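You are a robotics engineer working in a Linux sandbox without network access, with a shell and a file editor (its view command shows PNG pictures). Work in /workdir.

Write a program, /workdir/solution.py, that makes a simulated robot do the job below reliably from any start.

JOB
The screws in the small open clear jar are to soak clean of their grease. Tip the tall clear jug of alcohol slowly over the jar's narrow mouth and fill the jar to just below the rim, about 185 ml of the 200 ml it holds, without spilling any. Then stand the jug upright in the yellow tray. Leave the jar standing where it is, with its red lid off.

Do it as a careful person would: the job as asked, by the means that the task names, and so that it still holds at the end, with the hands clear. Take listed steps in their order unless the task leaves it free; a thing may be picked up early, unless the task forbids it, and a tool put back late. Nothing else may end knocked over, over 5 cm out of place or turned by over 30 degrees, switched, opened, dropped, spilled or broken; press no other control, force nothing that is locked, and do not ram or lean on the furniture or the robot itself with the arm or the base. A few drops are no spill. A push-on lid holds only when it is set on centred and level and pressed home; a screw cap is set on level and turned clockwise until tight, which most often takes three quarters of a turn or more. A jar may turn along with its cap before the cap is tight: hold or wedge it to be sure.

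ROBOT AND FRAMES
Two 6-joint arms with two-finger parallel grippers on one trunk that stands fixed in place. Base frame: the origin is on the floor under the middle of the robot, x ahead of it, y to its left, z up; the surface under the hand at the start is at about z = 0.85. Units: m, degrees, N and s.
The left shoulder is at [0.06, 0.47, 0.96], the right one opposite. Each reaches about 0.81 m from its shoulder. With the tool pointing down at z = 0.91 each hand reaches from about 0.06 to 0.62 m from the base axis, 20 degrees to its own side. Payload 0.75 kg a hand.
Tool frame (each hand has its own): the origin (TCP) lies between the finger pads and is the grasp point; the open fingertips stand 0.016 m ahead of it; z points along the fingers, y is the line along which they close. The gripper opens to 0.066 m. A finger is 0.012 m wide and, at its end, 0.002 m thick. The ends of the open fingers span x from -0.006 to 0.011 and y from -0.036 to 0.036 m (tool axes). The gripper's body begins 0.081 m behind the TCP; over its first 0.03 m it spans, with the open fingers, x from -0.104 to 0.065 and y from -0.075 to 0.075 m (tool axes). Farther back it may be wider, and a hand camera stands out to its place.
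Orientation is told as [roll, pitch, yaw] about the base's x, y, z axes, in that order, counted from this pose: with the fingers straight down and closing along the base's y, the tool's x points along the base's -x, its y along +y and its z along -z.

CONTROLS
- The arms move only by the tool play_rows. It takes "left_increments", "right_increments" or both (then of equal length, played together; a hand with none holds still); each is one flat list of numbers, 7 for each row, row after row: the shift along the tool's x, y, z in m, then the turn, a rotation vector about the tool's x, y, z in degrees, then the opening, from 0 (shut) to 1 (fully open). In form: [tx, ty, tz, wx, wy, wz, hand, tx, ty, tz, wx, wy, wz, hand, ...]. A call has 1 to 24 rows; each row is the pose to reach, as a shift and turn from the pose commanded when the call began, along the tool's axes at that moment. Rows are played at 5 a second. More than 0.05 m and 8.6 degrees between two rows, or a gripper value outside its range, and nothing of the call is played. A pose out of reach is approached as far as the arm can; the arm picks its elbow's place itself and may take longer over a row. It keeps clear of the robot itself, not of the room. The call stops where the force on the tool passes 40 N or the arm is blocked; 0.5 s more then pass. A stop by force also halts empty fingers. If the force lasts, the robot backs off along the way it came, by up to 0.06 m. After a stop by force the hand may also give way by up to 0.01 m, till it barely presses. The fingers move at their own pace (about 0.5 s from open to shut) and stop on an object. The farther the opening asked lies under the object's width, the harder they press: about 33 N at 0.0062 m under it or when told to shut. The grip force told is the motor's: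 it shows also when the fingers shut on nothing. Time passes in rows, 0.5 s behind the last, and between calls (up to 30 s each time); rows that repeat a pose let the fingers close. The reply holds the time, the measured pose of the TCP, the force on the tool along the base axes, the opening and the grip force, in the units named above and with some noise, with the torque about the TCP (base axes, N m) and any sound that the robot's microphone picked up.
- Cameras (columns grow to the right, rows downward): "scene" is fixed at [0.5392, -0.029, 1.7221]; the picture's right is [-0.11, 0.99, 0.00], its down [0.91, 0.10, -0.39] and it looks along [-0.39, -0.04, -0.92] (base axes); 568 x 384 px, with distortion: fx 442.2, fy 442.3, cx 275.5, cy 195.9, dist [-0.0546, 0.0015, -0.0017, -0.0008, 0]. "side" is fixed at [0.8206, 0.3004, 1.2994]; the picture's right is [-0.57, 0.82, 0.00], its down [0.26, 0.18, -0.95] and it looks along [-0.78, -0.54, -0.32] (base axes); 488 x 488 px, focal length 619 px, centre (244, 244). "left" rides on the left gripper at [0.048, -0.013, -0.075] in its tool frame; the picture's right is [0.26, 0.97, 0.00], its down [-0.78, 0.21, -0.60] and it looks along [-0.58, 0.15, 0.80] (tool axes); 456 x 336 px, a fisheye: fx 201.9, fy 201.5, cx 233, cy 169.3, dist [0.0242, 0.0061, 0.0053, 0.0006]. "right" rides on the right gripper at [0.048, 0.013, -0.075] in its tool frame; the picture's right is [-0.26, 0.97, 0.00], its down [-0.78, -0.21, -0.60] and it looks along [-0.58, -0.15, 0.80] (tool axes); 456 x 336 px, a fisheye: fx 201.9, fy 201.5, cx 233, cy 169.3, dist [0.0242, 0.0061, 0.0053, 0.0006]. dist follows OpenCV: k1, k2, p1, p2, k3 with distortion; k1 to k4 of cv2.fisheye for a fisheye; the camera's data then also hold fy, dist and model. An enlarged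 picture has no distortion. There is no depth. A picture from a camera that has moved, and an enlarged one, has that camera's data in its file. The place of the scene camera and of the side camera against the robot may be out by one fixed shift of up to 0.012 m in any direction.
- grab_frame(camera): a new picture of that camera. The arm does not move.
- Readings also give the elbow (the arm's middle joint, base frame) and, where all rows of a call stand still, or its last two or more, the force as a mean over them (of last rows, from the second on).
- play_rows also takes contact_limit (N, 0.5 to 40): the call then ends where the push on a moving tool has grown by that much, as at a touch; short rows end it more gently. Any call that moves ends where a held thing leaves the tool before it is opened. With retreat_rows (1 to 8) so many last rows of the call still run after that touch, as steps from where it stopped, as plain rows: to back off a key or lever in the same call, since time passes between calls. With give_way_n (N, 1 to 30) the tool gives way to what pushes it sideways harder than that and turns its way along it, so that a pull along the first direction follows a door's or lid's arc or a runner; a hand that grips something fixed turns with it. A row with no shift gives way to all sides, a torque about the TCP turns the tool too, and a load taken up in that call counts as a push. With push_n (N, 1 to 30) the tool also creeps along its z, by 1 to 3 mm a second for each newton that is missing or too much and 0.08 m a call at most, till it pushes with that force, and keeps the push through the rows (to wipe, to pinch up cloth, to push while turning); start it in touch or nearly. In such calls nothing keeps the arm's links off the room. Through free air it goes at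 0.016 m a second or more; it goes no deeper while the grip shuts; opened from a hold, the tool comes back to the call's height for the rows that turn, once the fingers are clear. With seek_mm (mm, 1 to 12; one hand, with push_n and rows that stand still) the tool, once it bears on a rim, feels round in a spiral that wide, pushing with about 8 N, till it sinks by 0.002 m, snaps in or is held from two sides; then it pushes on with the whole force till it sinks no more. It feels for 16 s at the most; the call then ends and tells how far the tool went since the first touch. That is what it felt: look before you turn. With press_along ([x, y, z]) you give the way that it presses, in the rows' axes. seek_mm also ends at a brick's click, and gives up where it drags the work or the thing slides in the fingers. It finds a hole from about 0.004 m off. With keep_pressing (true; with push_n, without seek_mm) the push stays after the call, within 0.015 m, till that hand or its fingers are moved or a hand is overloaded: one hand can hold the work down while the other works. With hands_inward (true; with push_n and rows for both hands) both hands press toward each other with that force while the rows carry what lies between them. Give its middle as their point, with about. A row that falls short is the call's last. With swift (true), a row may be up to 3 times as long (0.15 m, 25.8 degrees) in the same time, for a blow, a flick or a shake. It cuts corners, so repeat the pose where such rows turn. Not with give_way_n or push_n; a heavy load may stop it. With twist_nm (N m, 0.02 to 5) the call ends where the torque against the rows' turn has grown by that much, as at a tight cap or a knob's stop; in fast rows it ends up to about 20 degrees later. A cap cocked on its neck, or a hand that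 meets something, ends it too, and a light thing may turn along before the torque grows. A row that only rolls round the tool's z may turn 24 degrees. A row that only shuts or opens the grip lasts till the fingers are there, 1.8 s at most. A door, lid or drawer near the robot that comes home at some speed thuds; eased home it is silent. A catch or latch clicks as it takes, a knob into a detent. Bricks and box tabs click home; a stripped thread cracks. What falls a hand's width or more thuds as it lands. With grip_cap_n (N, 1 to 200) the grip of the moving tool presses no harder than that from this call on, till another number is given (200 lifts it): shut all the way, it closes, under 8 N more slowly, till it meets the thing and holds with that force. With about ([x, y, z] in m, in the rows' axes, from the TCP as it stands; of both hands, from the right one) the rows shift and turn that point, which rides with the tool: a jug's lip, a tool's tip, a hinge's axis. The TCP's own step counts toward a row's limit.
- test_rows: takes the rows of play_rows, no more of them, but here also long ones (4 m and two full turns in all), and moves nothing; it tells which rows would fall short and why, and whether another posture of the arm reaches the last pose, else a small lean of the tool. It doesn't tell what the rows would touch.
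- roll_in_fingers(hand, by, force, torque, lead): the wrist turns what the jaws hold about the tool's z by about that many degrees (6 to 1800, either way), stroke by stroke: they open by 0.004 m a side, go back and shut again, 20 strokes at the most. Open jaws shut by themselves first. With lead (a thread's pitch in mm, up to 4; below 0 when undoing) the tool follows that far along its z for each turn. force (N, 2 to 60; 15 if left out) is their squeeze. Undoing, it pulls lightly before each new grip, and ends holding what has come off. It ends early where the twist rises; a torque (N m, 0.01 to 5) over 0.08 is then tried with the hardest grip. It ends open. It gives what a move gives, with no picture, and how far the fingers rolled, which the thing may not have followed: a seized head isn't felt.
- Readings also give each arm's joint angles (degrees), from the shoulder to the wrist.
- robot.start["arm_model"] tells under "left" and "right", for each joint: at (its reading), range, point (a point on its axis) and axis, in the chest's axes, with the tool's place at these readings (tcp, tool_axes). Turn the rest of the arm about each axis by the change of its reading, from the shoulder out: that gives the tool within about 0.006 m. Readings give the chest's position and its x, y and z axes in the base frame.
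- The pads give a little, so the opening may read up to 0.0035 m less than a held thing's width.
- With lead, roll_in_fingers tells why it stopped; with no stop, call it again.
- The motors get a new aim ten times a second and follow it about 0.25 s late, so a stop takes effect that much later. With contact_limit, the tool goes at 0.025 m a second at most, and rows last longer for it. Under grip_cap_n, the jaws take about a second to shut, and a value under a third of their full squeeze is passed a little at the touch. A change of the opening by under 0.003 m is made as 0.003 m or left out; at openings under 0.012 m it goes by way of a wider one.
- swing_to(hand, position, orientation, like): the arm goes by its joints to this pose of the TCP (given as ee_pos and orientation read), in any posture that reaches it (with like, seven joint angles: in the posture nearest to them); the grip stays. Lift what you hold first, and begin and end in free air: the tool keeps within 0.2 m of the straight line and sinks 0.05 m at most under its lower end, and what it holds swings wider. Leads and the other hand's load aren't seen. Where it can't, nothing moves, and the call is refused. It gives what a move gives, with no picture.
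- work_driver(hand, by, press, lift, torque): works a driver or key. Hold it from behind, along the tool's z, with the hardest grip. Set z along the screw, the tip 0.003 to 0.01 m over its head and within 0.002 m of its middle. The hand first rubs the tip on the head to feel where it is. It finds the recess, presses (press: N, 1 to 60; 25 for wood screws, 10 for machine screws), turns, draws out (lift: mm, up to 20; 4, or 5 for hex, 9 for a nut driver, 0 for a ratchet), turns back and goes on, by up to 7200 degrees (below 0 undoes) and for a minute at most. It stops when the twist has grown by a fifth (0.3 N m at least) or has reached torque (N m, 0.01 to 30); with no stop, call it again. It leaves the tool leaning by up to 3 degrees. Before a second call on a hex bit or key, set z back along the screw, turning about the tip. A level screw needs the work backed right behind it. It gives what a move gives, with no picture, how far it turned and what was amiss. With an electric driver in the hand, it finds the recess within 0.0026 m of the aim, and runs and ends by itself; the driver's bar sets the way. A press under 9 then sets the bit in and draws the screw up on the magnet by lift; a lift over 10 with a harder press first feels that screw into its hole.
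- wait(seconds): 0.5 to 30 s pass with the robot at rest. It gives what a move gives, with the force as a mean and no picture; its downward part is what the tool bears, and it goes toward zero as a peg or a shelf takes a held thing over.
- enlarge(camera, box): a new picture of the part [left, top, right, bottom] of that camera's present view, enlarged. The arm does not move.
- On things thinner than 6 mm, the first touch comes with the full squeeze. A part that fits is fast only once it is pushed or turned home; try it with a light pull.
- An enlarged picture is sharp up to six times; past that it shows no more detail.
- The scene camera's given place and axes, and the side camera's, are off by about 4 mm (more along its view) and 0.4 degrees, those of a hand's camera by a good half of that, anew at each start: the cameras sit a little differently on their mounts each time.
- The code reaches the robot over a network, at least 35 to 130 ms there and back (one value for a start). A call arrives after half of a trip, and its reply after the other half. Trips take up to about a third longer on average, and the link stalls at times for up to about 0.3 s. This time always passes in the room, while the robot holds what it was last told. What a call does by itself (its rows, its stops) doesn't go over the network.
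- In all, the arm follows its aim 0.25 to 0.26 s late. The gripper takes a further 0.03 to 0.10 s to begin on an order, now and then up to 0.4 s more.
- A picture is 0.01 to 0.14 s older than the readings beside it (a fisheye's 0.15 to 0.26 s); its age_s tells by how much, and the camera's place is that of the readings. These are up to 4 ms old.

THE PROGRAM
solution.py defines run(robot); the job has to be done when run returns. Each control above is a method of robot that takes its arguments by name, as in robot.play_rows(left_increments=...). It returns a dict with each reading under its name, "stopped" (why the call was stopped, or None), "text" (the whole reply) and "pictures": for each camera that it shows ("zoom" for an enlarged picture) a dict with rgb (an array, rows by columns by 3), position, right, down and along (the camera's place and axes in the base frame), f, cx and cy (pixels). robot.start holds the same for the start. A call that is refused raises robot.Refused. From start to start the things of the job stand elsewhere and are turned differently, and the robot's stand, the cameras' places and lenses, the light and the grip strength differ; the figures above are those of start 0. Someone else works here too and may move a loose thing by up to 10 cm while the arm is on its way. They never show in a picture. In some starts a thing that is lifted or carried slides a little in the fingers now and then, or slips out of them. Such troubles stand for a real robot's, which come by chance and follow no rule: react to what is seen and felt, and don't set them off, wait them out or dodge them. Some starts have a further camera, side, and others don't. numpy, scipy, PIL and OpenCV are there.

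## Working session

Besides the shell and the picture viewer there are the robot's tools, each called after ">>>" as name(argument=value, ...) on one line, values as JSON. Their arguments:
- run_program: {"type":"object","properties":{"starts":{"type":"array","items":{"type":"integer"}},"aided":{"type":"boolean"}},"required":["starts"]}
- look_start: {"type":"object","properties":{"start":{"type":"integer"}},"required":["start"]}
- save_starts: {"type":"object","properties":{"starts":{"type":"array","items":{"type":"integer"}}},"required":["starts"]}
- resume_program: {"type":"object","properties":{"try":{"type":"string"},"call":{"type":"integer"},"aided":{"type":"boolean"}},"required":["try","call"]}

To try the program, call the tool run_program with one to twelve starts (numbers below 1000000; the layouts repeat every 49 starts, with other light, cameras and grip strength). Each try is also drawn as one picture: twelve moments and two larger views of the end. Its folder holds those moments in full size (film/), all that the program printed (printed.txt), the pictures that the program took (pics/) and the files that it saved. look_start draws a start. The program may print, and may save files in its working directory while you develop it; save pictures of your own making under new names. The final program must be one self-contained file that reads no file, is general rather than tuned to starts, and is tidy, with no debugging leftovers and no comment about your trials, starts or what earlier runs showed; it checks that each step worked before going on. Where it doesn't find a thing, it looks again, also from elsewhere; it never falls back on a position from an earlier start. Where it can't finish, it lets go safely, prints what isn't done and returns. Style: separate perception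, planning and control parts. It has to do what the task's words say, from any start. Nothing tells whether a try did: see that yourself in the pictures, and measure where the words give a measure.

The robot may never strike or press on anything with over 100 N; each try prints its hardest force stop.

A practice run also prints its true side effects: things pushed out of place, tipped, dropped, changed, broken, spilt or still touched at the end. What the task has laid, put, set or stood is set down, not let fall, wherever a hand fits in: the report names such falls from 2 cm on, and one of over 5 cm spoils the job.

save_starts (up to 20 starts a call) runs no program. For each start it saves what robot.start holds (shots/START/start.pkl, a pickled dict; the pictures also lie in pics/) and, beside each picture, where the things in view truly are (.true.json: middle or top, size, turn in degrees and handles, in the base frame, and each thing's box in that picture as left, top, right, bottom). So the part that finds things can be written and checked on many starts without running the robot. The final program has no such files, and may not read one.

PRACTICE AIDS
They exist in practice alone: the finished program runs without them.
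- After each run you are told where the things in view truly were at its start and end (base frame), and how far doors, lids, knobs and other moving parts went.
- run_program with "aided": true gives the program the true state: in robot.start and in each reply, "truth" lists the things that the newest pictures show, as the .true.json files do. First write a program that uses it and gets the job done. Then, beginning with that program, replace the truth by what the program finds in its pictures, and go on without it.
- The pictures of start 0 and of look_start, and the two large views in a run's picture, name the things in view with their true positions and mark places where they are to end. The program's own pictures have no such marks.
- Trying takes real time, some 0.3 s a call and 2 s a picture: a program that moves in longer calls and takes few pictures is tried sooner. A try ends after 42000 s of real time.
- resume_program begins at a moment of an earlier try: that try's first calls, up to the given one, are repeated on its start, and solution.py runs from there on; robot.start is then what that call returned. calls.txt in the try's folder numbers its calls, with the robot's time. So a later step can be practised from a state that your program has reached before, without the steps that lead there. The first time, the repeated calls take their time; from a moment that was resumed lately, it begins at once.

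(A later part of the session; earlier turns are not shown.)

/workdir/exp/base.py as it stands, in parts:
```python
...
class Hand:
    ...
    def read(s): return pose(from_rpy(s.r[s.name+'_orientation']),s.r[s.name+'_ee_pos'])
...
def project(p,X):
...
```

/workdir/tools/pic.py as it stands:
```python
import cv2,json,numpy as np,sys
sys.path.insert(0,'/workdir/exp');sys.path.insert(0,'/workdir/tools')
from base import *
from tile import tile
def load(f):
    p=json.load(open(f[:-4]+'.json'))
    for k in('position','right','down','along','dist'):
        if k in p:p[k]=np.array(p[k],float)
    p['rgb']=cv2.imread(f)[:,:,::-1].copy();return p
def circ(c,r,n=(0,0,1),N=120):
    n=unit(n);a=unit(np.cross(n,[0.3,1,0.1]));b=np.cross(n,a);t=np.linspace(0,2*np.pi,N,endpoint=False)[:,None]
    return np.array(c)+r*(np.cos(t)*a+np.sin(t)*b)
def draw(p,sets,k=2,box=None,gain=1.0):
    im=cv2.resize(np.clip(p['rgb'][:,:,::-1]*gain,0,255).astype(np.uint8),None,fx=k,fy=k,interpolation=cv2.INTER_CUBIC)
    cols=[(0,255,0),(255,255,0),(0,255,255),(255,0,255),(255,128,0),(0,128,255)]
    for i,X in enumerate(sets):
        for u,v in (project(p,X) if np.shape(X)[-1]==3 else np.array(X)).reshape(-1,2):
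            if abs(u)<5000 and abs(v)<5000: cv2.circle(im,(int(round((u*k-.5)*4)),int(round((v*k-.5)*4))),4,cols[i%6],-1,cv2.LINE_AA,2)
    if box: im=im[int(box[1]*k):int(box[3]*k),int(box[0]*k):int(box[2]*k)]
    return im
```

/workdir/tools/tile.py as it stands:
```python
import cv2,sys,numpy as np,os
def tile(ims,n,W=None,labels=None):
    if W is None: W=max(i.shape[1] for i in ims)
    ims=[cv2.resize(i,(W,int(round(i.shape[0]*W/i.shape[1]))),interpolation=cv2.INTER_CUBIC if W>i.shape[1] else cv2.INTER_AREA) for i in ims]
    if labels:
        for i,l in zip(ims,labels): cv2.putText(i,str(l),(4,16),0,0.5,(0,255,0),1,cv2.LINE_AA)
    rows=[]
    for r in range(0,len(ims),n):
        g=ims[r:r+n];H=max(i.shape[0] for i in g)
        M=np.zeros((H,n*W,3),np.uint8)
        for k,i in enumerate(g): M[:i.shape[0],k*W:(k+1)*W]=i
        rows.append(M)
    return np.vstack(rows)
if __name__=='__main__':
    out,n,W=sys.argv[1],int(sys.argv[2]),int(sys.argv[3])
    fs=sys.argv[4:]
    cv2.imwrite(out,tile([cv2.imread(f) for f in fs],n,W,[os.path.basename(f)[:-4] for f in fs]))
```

View /workdir/my/a.png

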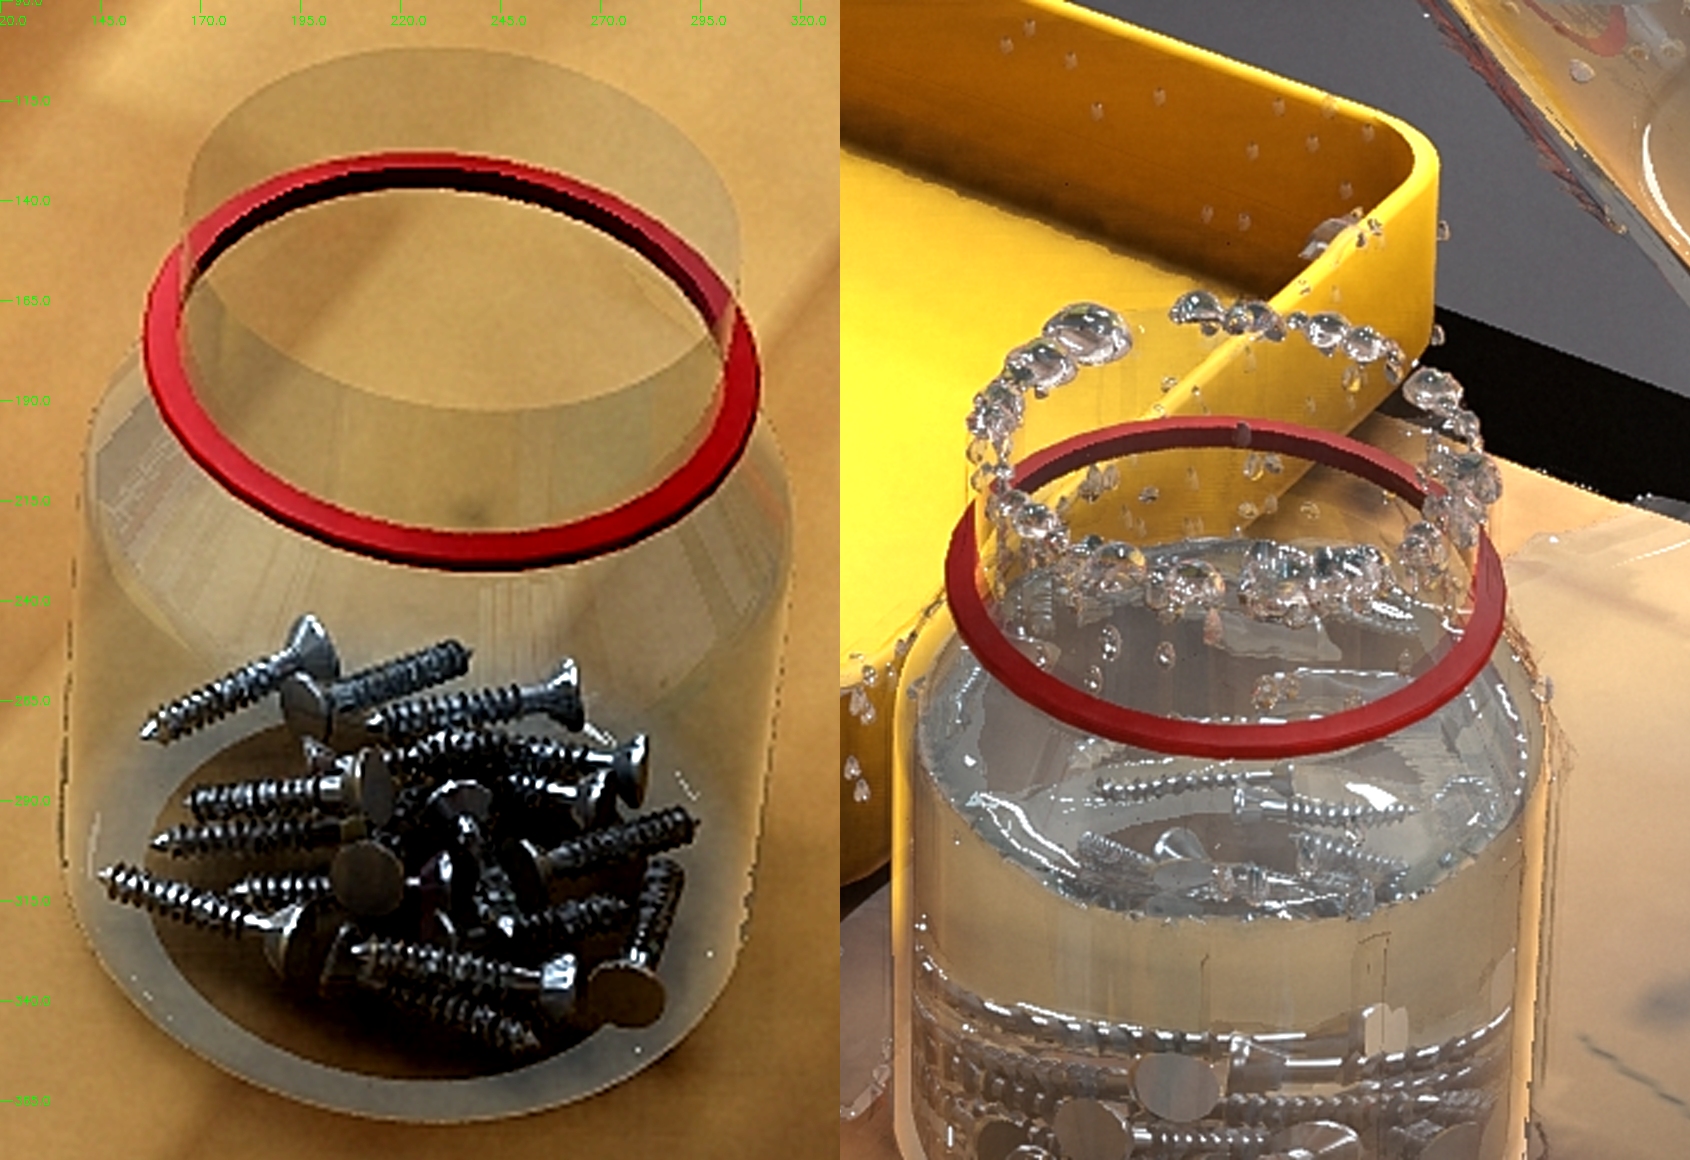

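```bash
cd /workdir; python3 - <<'E'
import sys;sys.path.insert(0,'/workdir/tools')
from pic import *
from scipy.optimize import least_squares
p=load('/workdir/runs/003_start6/pics/001_zoom.png')
def uv(L): return (np.array(L,float)+[480,360])/4
def dist(P,c,r):
    Q=project(p,circ(c,r,N=1500));d=np.linalg.norm(P[:,None]-Q[None],axis=2).min(1)
    cc=Q.mean(0);i=np.linalg.norm(P[:,None]-Q[None],axis=2).argmin(1)
    return d*np.sign(np.linalg.norm(P-cc,axis=1)-np.linalg.norm(Q[i]-cc,axis=1))
top=uv([(463,47),(184,205),(741,250),(500,410),(300,72),(640,95),(300,365),(680,345)])
def f(x):
    return np.r_[dist(top,[x[0],x[1],0.9325],x[2])]
r=least_squares(f,[0.453,-0.137,0.025],diff_step=1e-3);print(r.x,r.fun)
c=r.x[:2]
for name,L,r0,z0 in [('ring top outer',[(430,151),(143,330),(761,380),(300,175),(600,195)],.028,.92),('ring bottom outer',[(480,571),(300,530),(650,535)],.028,.917),('ring top inner',[(480,530),(177,330),(728,375),(430,166)],.025,.92),('ring bot inner',[(430,187),(300,207),(600,228)],.025,.917),('foot',[(430,1122),(200,1050),(650,1070),(100,950)],.033,.85),('shoulder',[(84,470),(793,530),(500,745),(200,680)],.033,.905)]:
    P=uv(L);s=least_squares(lambda x:dist(P,[c[0],c[1],x[1]],x[0]),[r0,z0],diff_step=1e-3);print(name,s.x,np.round(s.fun,1))
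# jug from scene zoom
p=load('/workdir/runs/003_start6/pics/002_zoom.png')
def uv2(L): return (np.array(L,float)-[800,0])*568/800
top=uv2([(1205,128),(1085,235),(1344,258),(1228,366),(1120,160),(1310,330),(1310,180),(1125,322)])
r=least_squares(lambda x:dist(top,[x[0],x[1],0.97],x[2]),[0.42,-0.307,0.041],diff_step=1e-3);print('jug rim',r.x,r.fun);c=r.x[:2]
for name,L,r0,z0 in [('foot',[(1000,368),(1110,471),(1035,442),(1175,455)],.035,.85),('liquid',[(1165,199),(1280,310),(1095,218),(1250,235)],.037,.92)]:
    P=uv2(L);s=least_squares(lambda x:dist(P,[c[0],c[1],x[1]],x[0]),[r0,z0],diff_step=1e-3);print(name,s.x,np.round(s.fun,1))
E
```

```text
[ 0.4434 -0.133   0.0251] [-0.1305 -0.1915  0.3357  0.6967 -0.8621  1.3131  0.8325 -1.6496]
ring top outer [0.0282 0.9167] [ 1.2 -0.4  0.6 -0.9 -0.4]
ring bottom outer [0.0283 0.9163] [ 0.4 -0.5  0.1]
ring top inner [0.0251 0.918 ] [-0.1 -0.4  0.6 -0.2]
ring bot inner [0.0247 0.9158] [-0.1 -0.2  0.2]
foot [0.0317 0.8509] [ 0.  -1.2  1.9 -0.8]
shoulder [0.0329 0.8987] [-0.4  0.2 -1.5  1.7]
jug rim [ 0.4059 -0.293   0.0407] [ 1.0129  0.4187  1.3068  1.1936 -1.4635 -2.2411 -0.1644  0.2414]
foot [0.0364 0.8514] [ 1.4 -1.9  0.7 -0.3]
liquid [0.036  0.9263] [-1.  -0.3  0.4  0.9]
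```

```bash
cd /workdir; python3 - <<'E'
import sys;sys.path.insert(0,'/workdir/tools')
from pic import *
P='runs/005_start0/pics/'
ims=[cv2.imread(P+f'{k:03d}_right.png')[0:270,0:280] for k in (11,25,49,95)]
ims+=[cv2.imread(f'runs/004_start0/pics/{k:03d}_right.png')[0:270,0:280] for k in (2,9)]
cv2.imwrite('my/a.png',tile(ims,3,600))
def vcap(th,r0=.034,r1=.039,H=.116):
    z=np.linspace(0,H,400);r=r0+(r1-r0)*z/H
    x=r1-(H-z)/np.tan(np.radians(th))   # liquid where x' > x
    a=np.clip(x/r,-1,1);return np.trapezoid(r*r*(np.arccos(a)-a*np.sqrt(1-a*a)),z)*1e6
print([(t,round(vcap(t))) for t in range(30,90,4)])
E
```

```text
[(30, 383), (34, 366), (38, 348), (42, 328), (46, 306), (50, 280), (54, 251), (58, 216), (62, 178), (66, 139), (70, 104), (74, 71), (78, 43), (82, 19), (86, 3)]
```

View /workdir/my/a.png

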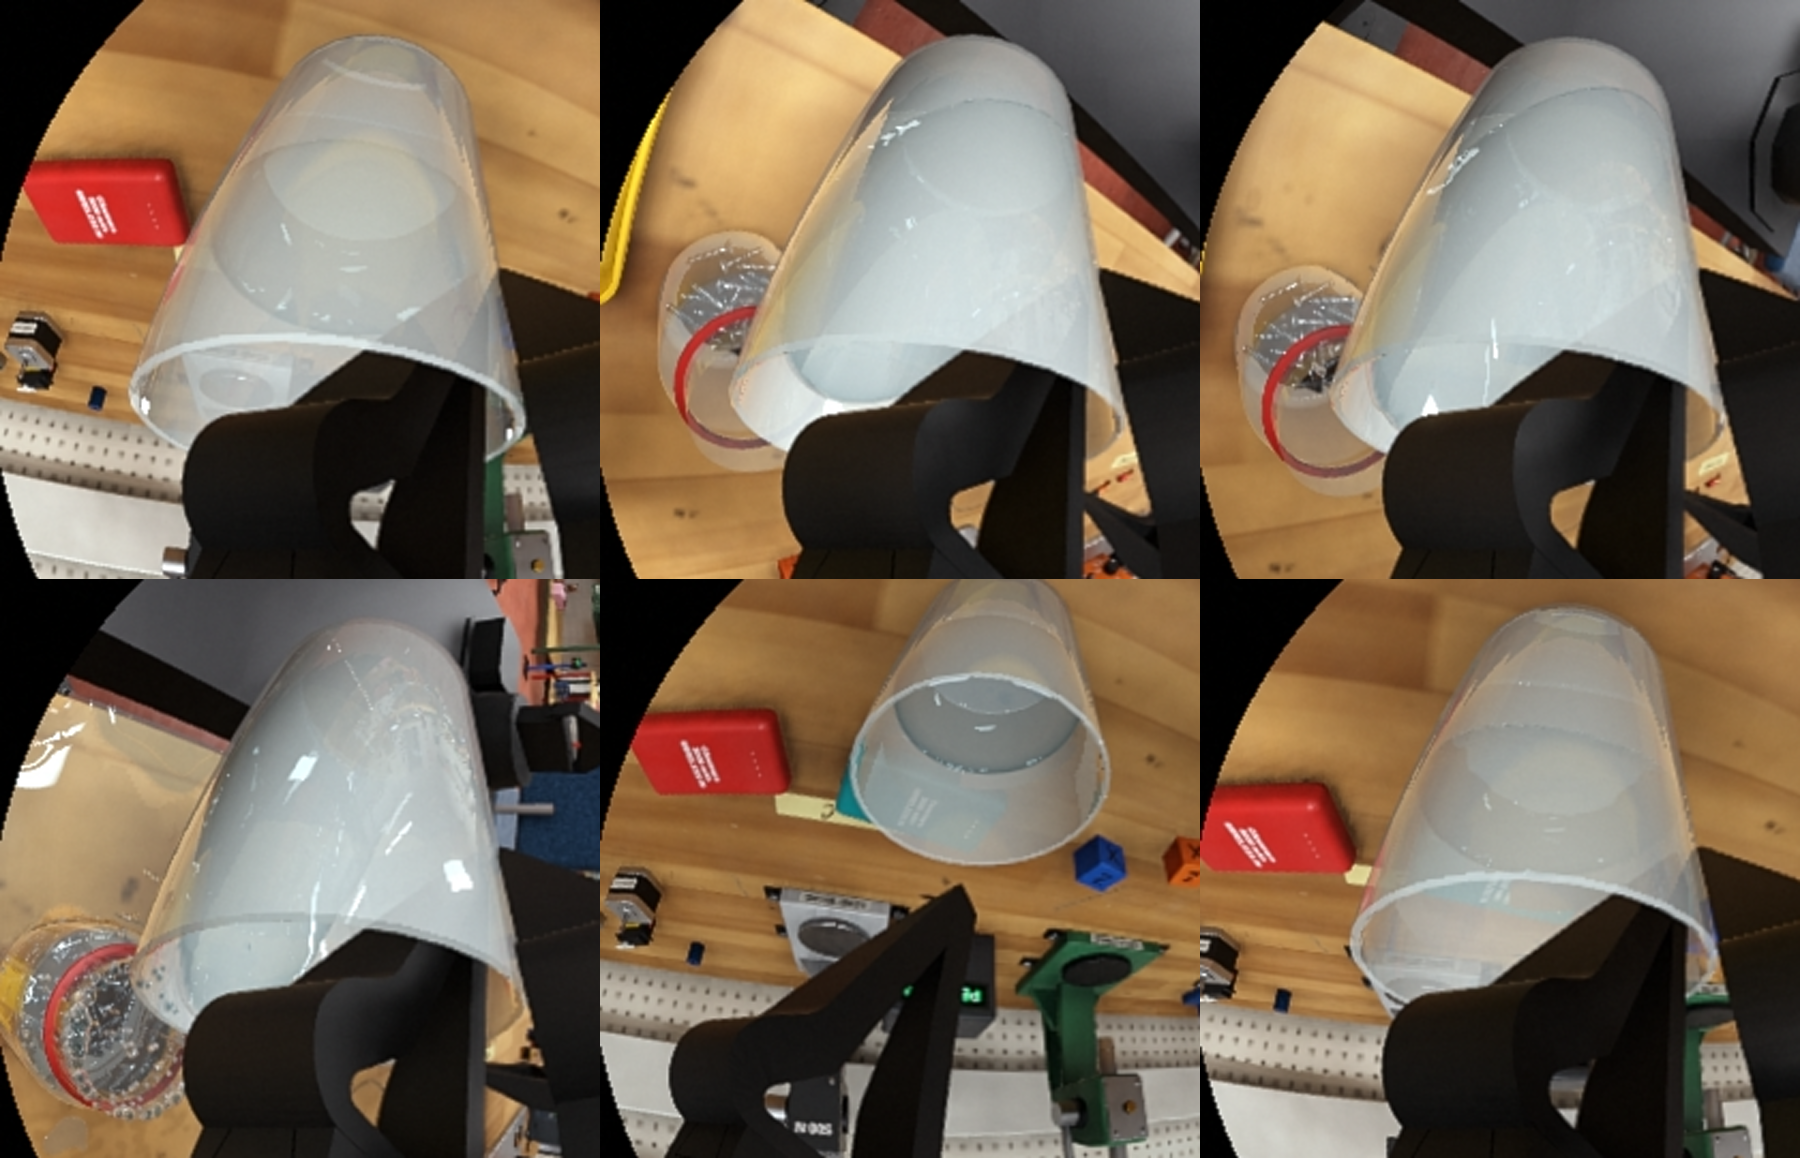

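```bash
cd /workdir; mkdir -p src; cat > src/a_geometry.py <<'E'
"""Fill the screw jar with alcohol from the jug, then stand the jug in the yellow tray."""
import cv2
import numpy as np
from scipy.spatial.transform import Rotation

# ---------------------------------------------------------------- the things (metres)

TABLE_Z = 0.85
JUG_HEIGHT, JUG_RIM_R, JUG_FOOT_R, JUG_WALL = 0.120, 0.041, 0.036, 0.002
JAR_HEIGHT, JAR_BODY_R, JAR_NECK_R = 0.0825, 0.033, 0.025
RING_HEIGHT, RING_R = 0.067, 0.0265
TRAY_SIZE, TRAY_HEIGHT, TRAY_FLOOR = (0.20, 0.14), 0.030, 0.003

# ---------------------------------------------------------------- geometry

UP = np.array([0.0, 0.0, 1.0])
TOOL_DOWN = np.diag([-1.0, 1.0, -1.0])


def unit(v):
    v = np.asarray(v, float)
    return v / (np.linalg.norm(v, axis=-1, keepdims=True) + 1e-12)


def level(v):
    """The horizontal direction of a vector."""
    return unit([v[0], v[1], 0.0])


def heading(degrees):
    return np.array([np.cos(np.radians(degrees)), np.sin(np.radians(degrees)), 0.0])


def azimuth(v):
    return float(np.degrees(np.arctan2(v[1], v[0])))


def angle_between(a, b):
    return float(np.degrees(np.arccos(np.clip(unit(a) @ unit(b), -1, 1))))


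def turn(axis, degrees):
    return Rotation.from_rotvec(unit(axis) * np.radians(degrees)).as_matrix()


def turn_onto(a, b):
    """The least rotation that takes direction a to direction b."""
    return turn(np.cross(a, b), angle_between(a, b))


def pose(R, p):
    T = np.eye(4)
    T[:3, :3], T[:3, 3] = R, p
    return T


def inverse(T):
    return pose(T[:3, :3].T, -T[:3, :3].T @ T[:3, 3])


def shifted(T, d):
    return pose(T[:3, :3], T[:3, 3] + d)


def apply(T, p):
    return np.asarray(p) @ T[:3, :3].T + T[:3, 3]


def blend(A, B, s):
    w = Rotation.from_matrix(A[:3, :3].T @ B[:3, :3]).as_rotvec()
    return pose(A[:3, :3] @ Rotation.from_rotvec(w * s).as_matrix(), (1 - s) * A[:3, 3] + s * B[:3, 3])


def separation(A, B):
    """Distance (m) and angle (degrees) between two poses."""
    angle = Rotation.from_matrix(A[:3, :3].T @ B[:3, :3]).magnitude()
    return float(np.linalg.norm(A[:3, 3] - B[:3, 3])), float(np.degrees(angle))


def spokes(axis, count, first=None):
    """Unit vectors evenly spaced round an axis."""
    first = np.array([1.0, 0.1, 0.0]) if first is None else first
    a = unit(first - (first @ axis) * axis)
    t = np.linspace(0, 2 * np.pi, count, endpoint=False)[:, None]
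    return np.cos(t) * a + np.sin(t) * np.cross(axis, a)

E
cat > src/b_fit.py <<'E'

# ---------------------------------------------------------------- perception: pictures and outline fits

class View:
    """One picture with its camera model."""

    def __init__(self, picture):
        self.rgb = np.asarray(picture["rgb"], np.float32)
        self.height, self.width = self.rgb.shape[:2]
        self.position = np.asarray(picture["position"], float)
        self.axes = unit(np.array([picture["right"], picture["down"], picture["along"]], float))
        self.f = np.array([picture["f"], picture.get("fy") or picture["f"]], float)
        self.centre = np.array([picture["cx"], picture["cy"]], float)
        self.dist = picture.get("dist")
        self.fisheye = picture.get("model") == "fisheye"

    def project(self, points):
        c = (np.asarray(points, float) - self.position) @ self.axes.T
        xy, z = c[..., :2], c[..., 2:]
        if self.fisheye:
            r = np.linalg.norm(xy, axis=-1, keepdims=True) + 1e-12
            a = np.arctan2(r, z)
            k, a2 = self.dist, a * a
            xy = xy / r * a * (1 + a2 * (k[0] + a2 * (k[1] + a2 * (k[2] + a2 * k[3]))))
        else:
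            xy = xy / np.maximum(z, 1e-4)
            if self.dist is not None:
                k1, k2, p1, p2, k3 = self.dist
                x, y = xy[..., 0], xy[..., 1]
                r2 = np.minimum(x * x + y * y, 2.0)
                g = 1 + r2 * (k1 + r2 * (k2 + r2 * k3))
                xy = np.stack([x * g + 2 * p1 * x * y + p2 * (r2 + 2 * x * x),
                               y * g + p1 * (r2 + 2 * y * y) + 2 * p2 * x * y], -1)
        return xy * self.f + self.centre

    def pixels_per_metre(self, point):
        return float(self.f[0] / np.linalg.norm(np.asarray(point) - self.position))

    def inside(self, uv, margin=1.0):
        return ((uv > margin) & (uv < np.array([self.width, self.height]) - margin)).all(-1)

    def redness(self):
        r, g, b = np.moveaxis(cv2.GaussianBlur(self.rgb, (0, 0), 0.6), -1, 0)
        return np.clip((r - g - np.maximum(g - b, 0)) / (r + g + b + 30), 0, 1)

    def lit(self):
        """1 where the picture shows something other than the black robot or the lens's dark border."""
        brightest = cv2.GaussianBlur(self.rgb.max(-1), (0, 0), 1.0)
        mask = (brightest > 0.3 * np.percentile(brightest, 85)).astype(np.uint8)
        return cv2.erode(mask, np.ones((5, 5), np.uint8)).astype(np.float32)


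def sample(image, uv):
    """Image values at continuous pixel positions of any shape; zero outside."""
    flat = np.clip(uv.reshape(-1, 2) - 0.5, -9, 9999).astype(np.float32)
    count, width = len(flat), 1024
    flat = np.concatenate([flat, np.zeros((-count % width, 2), np.float32)]).reshape(-1, width, 2)
    values = cv2.remap(image, flat, None, cv2.INTER_LINEAR)
    return values.reshape((-1,) + image.shape[2:])[:count].reshape(uv.shape[:-1] + image.shape[2:])


def trace(view, points, tangents):
    """Pixel positions and unit normals of a space curve."""
    uv = view.project(points)
    t = unit(view.project(points + 1e-4 * tangents) - uv)
    return uv, np.stack([t[..., 1], -t[..., 0]], -1)


def edge_response(image, uv, normals, offsets, half=0.8):
    """Strength of a colour step across a curve, at each offset from it."""
    at = uv[..., None, :] + normals[..., None, :] * offsets[:, None]
    step = normals[..., None, :] * half
    return np.linalg.norm(sample(image, at + step) - sample(image, at - step), axis=-1)


def line_response(image, uv, normals, offsets, half):
    """By how much a thin line along a curve exceeds both its sides, at each offset from it."""
    at = uv[..., None, :] + normals[..., None, :] * offsets[:, None]
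    step = normals[..., None, :] * half
    return np.maximum(sample(image, at) - np.maximum(sample(image, at + step), sample(image, at - step)), 0)


def moved_circle(centre, axis, x):
    """A centre and an axis after a shift x[:3] and a lean x[3:]."""
    a, b = spokes(axis, 4)[:2]
    return centre + x[:3], unit(axis + x[3] * a + x[4] * b)


def fit_outline(view, centre, axis, curves, respond, widths, spread):
    """Pulls a round thing's outline onto the picture.

    curves(centre, axis) gives points and tangents; respond(uv, normals, offsets) gives the evidence (0..1)
    beside them; widths are the capture ranges in pixels, coarse to fine; spread is the doubt about the given
    centre (m) and axis (rad). Returns the centre, the axis and each point's evidence.
    """
    x = np.zeros(5)
    prior = 1 / np.array([spread[0]] * 3 + [spread[1]] * 2) ** 2
    for width in np.repeat(widths, 4):
        uv, normals = trace(view, *curves(*moved_circle(centre, axis, x)))
        offsets = np.linspace(-2.5, 2.5, 21) * width
        pull = respond(uv, normals, offsets) ** 2 * np.exp(-0.5 * (offsets / width) ** 2)
        miss = (pull * offsets).sum(1) / (pull.sum(1) + 1e-9)
        weight = pull.max(1) / (0.5 * width + 0.5) ** 2
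        J = np.stack([((view.project(curves(*moved_circle(centre, axis, x + 1e-4 * e))[0]) - uv) * normals).sum(1)
                      for e in np.eye(5)], 1) / 1e-4
        x += np.linalg.solve(J.T * weight @ J + np.diag(prior), J.T @ (weight * miss) * 1.3 - prior * x)
    centre, axis = moved_circle(centre, axis, x)
    uv, normals = trace(view, *curves(centre, axis))
    return centre, axis, respond(uv, normals, np.array([-0.7, 0, 0.7]) * widths[-1]).max(1)


def best_shifts(view, points, tangents, respond, shifts, count=1, apart=0.0):
    """The shifts at which a curve finds the most evidence."""
    scores = np.concatenate([
        respond(*trace(view, points + part[:, None], tangents), np.zeros(1))[..., 0].mean(1)
        for part in np.array_split(shifts, 1 + len(shifts) // 2000)])
    found = []
    for _ in range(count):
        best = shifts[scores.argmax()]
        found.append(best)
        scores[np.linalg.norm(shifts - best, axis=1) <= apart] = -1
    return found


def sight_grid(view, point, across, along, step):
    """Shifts of a point, finely spaced across the line of sight and coarsely along it."""
    sight = unit(point - view.position)
    a, b = spokes(sight, 4, view.axes[0])[:2]
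    s = np.arange(-int(across / step), int(across / step) + 1) * step
    d = np.arange(-int(along / step / 4), int(along / step / 4) + 1) * step * 4
    grid = np.stack(np.meshgrid(s, s, d), -1).reshape(-1, 3)
    return grid[np.hypot(grid[:, 0], grid[:, 1]) <= across] @ np.array([a, b, sight])


# ---------------------------------------------------------------- perception: the jar's red ring

def ring_curve(centre, axis):
    s = spokes(axis, 72)
    return centre + RING_R * s, np.cross(axis, s)


def ring_evidence(view, scale, blur=0.0):
    red = view.redness()
    if blur > 0.3:
        red = cv2.GaussianBlur(red, (0, 0), blur)
    half = max(0.0035 * scale, 2.0) + blur
    return lambda uv, normals, offsets: np.tanh(line_response(red, uv, normals, offsets, half) / 0.08)


def fit_ring(view, guess, axis=UP, across=0.0, along=0.0, lean=0.003):
    """The centre and axis of the jar's ring near a guess, and the share of the ring that is seen."""
    scale = view.pixels_per_metre(guess)
    if across:
        step = max(0.002, across / 22)
        coarse = ring_evidence(view, scale, 0.4 * step * scale)
        points, tangents = ring_curve(guess, axis)
        guess = guess + best_shifts(view, points[::2], tangents[::2], coarse,
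                                    sight_grid(view, guess, across, along, step))[0]
        scale = view.pixels_per_metre(guess)
    widths = np.maximum(np.array([0.003, 0.002, 0.0015]) * scale, 1.0)
    centre, axis, seen = fit_outline(view, guess, axis, ring_curve, ring_evidence(view, scale), widths,
                                     (max(along, 0.01), lean))
    return centre, axis, float((seen > 0.4).mean())


# ---------------------------------------------------------------- perception: the jug

RIM_POINTS, SIDE_POINTS, FOOT_POINTS = 72, 18, 16


def jug_curves(eye, centre, axis):
    """The middle line of the jug's rim, its two sides and the near edge of its foot, as seen from eye."""
    towards = eye - centre
    above = towards @ axis
    out = unit(towards - above * axis)
    side = np.cross(axis, out)
    slope = (JUG_RIM_R - JUG_FOOT_R) / JUG_HEIGHT
    graze = np.arccos(np.clip((JUG_RIM_R + above * slope) / (towards @ out + 1e-9), -1, 0.98))
    s = spokes(axis, RIM_POINTS)
    points, tangents = [centre + (JUG_RIM_R - JUG_WALL / 2) * s], [np.cross(axis, s)]
    depth = np.linspace(0.04, 0.96, SIDE_POINTS)[:, None] * JUG_HEIGHT
    for sign in (1, -1):
        n = np.cos(graze) * out + sign * np.sin(graze) * side
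        points.append(centre - depth * axis + (JUG_RIM_R - depth * slope) * n)
        tangents.append(np.tile(axis + slope * n, (SIDE_POINTS, 1)))
    a = np.linspace(-0.85, 0.85, FOOT_POINTS)[:, None] * graze
    n = np.cos(a) * out + np.sin(a) * side
    points.append(centre - (JUG_HEIGHT - 0.001) * axis + JUG_FOOT_R * n)
    tangents.append(np.cross(axis, n))
    return np.concatenate(points), np.concatenate(tangents)


def jug_evidence(view, scale, blur=0.0):
    """The rim is a thin pale line; the sides and the foot are colour steps."""
    image = np.log(cv2.GaussianBlur(view.rgb, (0, 0), max(blur, 0.7)) + 20)
    pale = np.ascontiguousarray(image[..., 2])
    tint = image - 0.6 * image.mean(-1, keepdims=True)
    lit = view.lit()
    half = max(0.0017 * scale, 1.6) + blur

    def respond(uv, normals, offsets):
        rim = line_response(pale, uv[..., :RIM_POINTS, :], normals[..., :RIM_POINTS, :], offsets, half) / 0.06
        wall = edge_response(tint, uv[..., RIM_POINTS:, :], normals[..., RIM_POINTS:, :], offsets, 0.8 + blur) / 0.12
        seen = sample(lit, uv[..., None, :] + normals[..., None, :] * offsets[:, None])
        return np.tanh(np.concatenate([rim, wall], -2)) * seen
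    return respond


def fit_jug(view, guess, axis=UP, across=0.0, along=0.0, lean=0.1):
    """The centre of the jug's rim and its axis near a guess, and the shares of rim and wall that are seen."""
    def curves(centre, axis):
        return jug_curves(view.position, centre, axis)
    scale = view.pixels_per_metre(guess)
    starts = [np.zeros(3)]
    if across:
        step = max(0.0015, across / 16)
        coarse = jug_evidence(view, scale, 0.4 * step * scale)
        starts = best_shifts(view, *curves(guess, axis), coarse, sight_grid(view, guess, across, along, step),
                             count=4, apart=0.005)
    respond = jug_evidence(view, scale)
    widths = np.maximum(np.array([0.003, 0.0017, 0.001, 0.0006]) * scale, 0.8)
    fits = [fit_outline(view, guess + s, axis, curves, respond, widths, (max(along, 0.01), lean)) for s in starts]
    centre, axis, seen = max(fits, key=lambda fit: fit[2].mean())
    return centre, axis, float((seen[:RIM_POINTS] > 0.4).mean()), float((seen[RIM_POINTS:] > 0.4).mean())

E
cat > tools/lib.py <<'E'
import glob,json,sys,pickle,time,os
sys.path.insert(0,'/workdir/tools')
from tile import tile
exec(''.join(open(f).read() for f in sorted(glob.glob('/workdir/src/*.py'))))
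np.set_printoptions(precision=4,suppress=True,linewidth=170)
def load(f):
    p=json.load(open(f[:-4]+'.json'));p['rgb']=cv2.imread(f)[:,:,::-1].copy();return View(p)
def draw(v,sets,k=2,box=None,gain=1.0,rad=4):
    im=cv2.resize(np.clip(v.rgb[:,:,::-1]*gain,0,255).astype(np.uint8),None,fx=k,fy=k,interpolation=cv2.INTER_CUBIC)
    cols=[(0,255,0),(255,255,0),(0,255,255),(255,0,255),(255,128,0),(0,128,255)]
    for i,X in enumerate(sets):
        for a,b in (v.project(X) if np.shape(X)[-1]==3 else np.array(X)).reshape(-1,2):
            if abs(a)<5000 and abs(b)<5000: cv2.circle(im,(int(round((a*k-.5)*4)),int(round((b*k-.5)*4))),rad,cols[i%6],-1,cv2.LINE_AA,2)
    if box: im=im[int(box[1]*k):int(box[3]*k),int(box[0]*k):int(box[2]*k)]
    return np.ascontiguousarray(im)
E
cat > my/t1.py <<'E'
import sys;sys.path.insert(0,'/workdir/tools')
from lib import *
ims=[]
for f,g in [('004_start0/pics/002',[0.435,-0.108,0.97]),('004_start0/pics/005',[0.435,-0.108,0.97]),('004_start0/pics/009',[0.436,-0.115,0.971]),('005_start0/pics/011',[0.431,-0.118,1.025])]:
    v=load(f'runs/{f}_right.png');t=time.time()
    c,a,q1,q2=fit_jug(v,np.array(g),UP,0.02,0.02);print(f,c-g,a,q1,q2,time.time()-t)
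    ims.append(draw(v,[jug_curves(v.position,c,a)[0]],2,(0,0,300,270)))
cc,ac=v.axes@(c-v.position),v.axes@a
print(cc,ac)
for k in (25,30,35,39,44,49,53,58,63,67,72,77,81,86,91,95):
    v=load(f'runs/005_start0/pics/{k:03d}_right.png')
    c0,a0=v.position+cc@v.axes,ac@v.axes
    c,a,q1,q2=fit_jug(v,c0,a0,lean=0.05)
    g=np.array([0.347,0.03,0.917]);t=time.time()
    r,n,q=fit_ring(v,g,UP,0.025,0.025);t=time.time()-t
    low=unit(-UP+a0[2]*a0);lip=c0+0.041*low;p=level(a0)
    d=lip-r
    print(k,'dc',np.round((c-c0)*1000,1),'da %.1f tilt %.1f %.2f %.2f'%(angle_between(a,a0),angle_between(a0,UP),q1,q2),'ring',np.round((r-g)*1000,1),'%.2f'%q,'lip fwd,lat,h',np.round(np.array([d@p,d@np.cross(UP,p),d[2]-0.0155])*1000,1),'%.2f'%t)
    if k in(49,95): ims.append(draw(v,[jug_curves(v.position,c,a)[0],ring_curve(r,n)[0],lip],2,(0,0,300,270)))
cv2.imwrite('my/a.png',tile(ims,3))
E
python3 my/t1.py
```

```text
004_start0/pics/002 [0.0031 0.0073 0.0043] [-0.0393  0.0201  0.999 ] 0.9305555555555556 0.8076923076923077 0.3118414878845215
004_start0/pics/005 [-0.0005  0.009   0.0027] [-0.0463  0.0167  0.9988] 0.7222222222222222 1.0 0.2532176971435547
004_start0/pics/009 [-0.0015  0.0088  0.003 ] [-0.0645  0.0114  0.9979] 0.6111111111111112 0.9615384615384616 0.25757265090942383
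005_start0/pics/011 [0.0011 0.008  0.0033] [-0.0396  0.0198  0.999 ] 0.5694444444444444 0.9230769230769231 0.27122068405151367
[-0.0359  0.0156  0.0853] [ 0.0974  0.8794 -0.466 ]
25 dc [-0.5 -5.5  5.6] da 2.8 tilt 39.6 0.17 0.71 ring [0.2 7.7 3.1] 0.51 lip fwd,lat,h [-7.6 -3.3 26.1] 0.04
30 dc [-1.6 -7.7  5.2] da 4.2 tilt 41.5 0.22 0.63 ring [0.6 7.8 2.3] 0.54 lip fwd,lat,h [-10.3  -4.5  29.1] 0.04
35 dc [ 0.2 -1.6  2.8] da 1.3 tilt 43.3 0.21 0.75 ring [1.3 7.5 1.2] 0.54 lip fwd,lat,h [-8.6 -4.9 34.3] 0.04
39 dc [-0.8 -5.4  3.9] da 3.0 tilt 45.3 0.22 0.63 ring [1.5 7.6 0.2] 0.57 lip fwd,lat,h [-9.  -4.2 32.6] 0.04
44 dc [-1.5 -8.8  5. ] da 4.6 tilt 47.7 0.25 0.60 ring [ 1.2  6.8 -0.9] 0.58 lip fwd,lat,h [-9.  -3.5 28. ] 0.04
49 dc [-0.4 -7.1  5.2] da 3.8 tilt 49.4 0.28 0.63 ring [ 1.5  7.6 -1. ] 0.61 lip fwd,lat,h [-9.9 -3.5 27.8] 0.04
53 dc [ 0.5 -6.6  5.3] da 3.5 tilt 51.6 0.24 0.65 ring [ 1.1  7.3 -1.4] 0.61 lip fwd,lat,h [-9.  -3.8 27.4] 0.04
58 dc [ 0.4 -5.8  4.5] da 3.3 tilt 53.8 0.25 0.63 ring [ 1.8  7.1 -1.7] 0.61 lip fwd,lat,h [-10.7  -4.2  27.7] 0.04
63 dc [ 0.4 -5.5  4. ] da 3.2 tilt 55.7 0.26 0.65 ring [ 1.1  6.9 -2.2] 0.65 lip fwd,lat,h [-10.9  -3.5  27.7] 0.04
67 dc [ 1.6 -6.3  4.5] da 3.0 tilt 57.5 0.26 0.63 ring [ 1.   7.  -3.5] 0.61 lip fwd,lat,h [-10.2  -4.7  27.3] 0.04
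72 dc [ 1.  -5.2  3.8] da 3.6 tilt 59.8 0.28 0.58 ring [ 1.3  7.1 -3.2] 0.65 lip fwd,lat,h [-10.7  -3.9  28.4] 0.04
77 dc [ 0.5 -5.5  3.3] da 3.6 tilt 61.7 0.28 0.62 ring [ 1.4  7.  -4.6] 0.69 lip fwd,lat,h [-10.2  -3.6  31.9] 0.04
81 dc [ 1.  -4.8  3.2] da 4.2 tilt 63.2 0.28 0.54 ring [ 1.   7.  -4.3] 0.65 lip fwd,lat,h [-10.9  -4.8  29.6] 0.04
86 dc [ 2.3 -4.1  2.9] da 2.8 tilt 65.7 0.24 0.63 ring [ 0.5  7.1 -4.9] 0.67 lip fwd,lat,h [-11.8  -3.8  28.2] 0.04
91 dc [ 1.6 -4.2  2.9] da 3.9 tilt 67.9 0.31 0.48 ring [ 1.   7.4 -6.4] 0.75 lip fwd,lat,h [-11.6  -2.7  33.2] 0.04
95 dc [ 0.7 -1.3  1.4] da 5.6 tilt 69.1 0.25 0.52 ring [ 0.7  7.1 -6.3] 0.74 lip fwd,lat,h [-11.2  -4.1  31.8] 0.04
```

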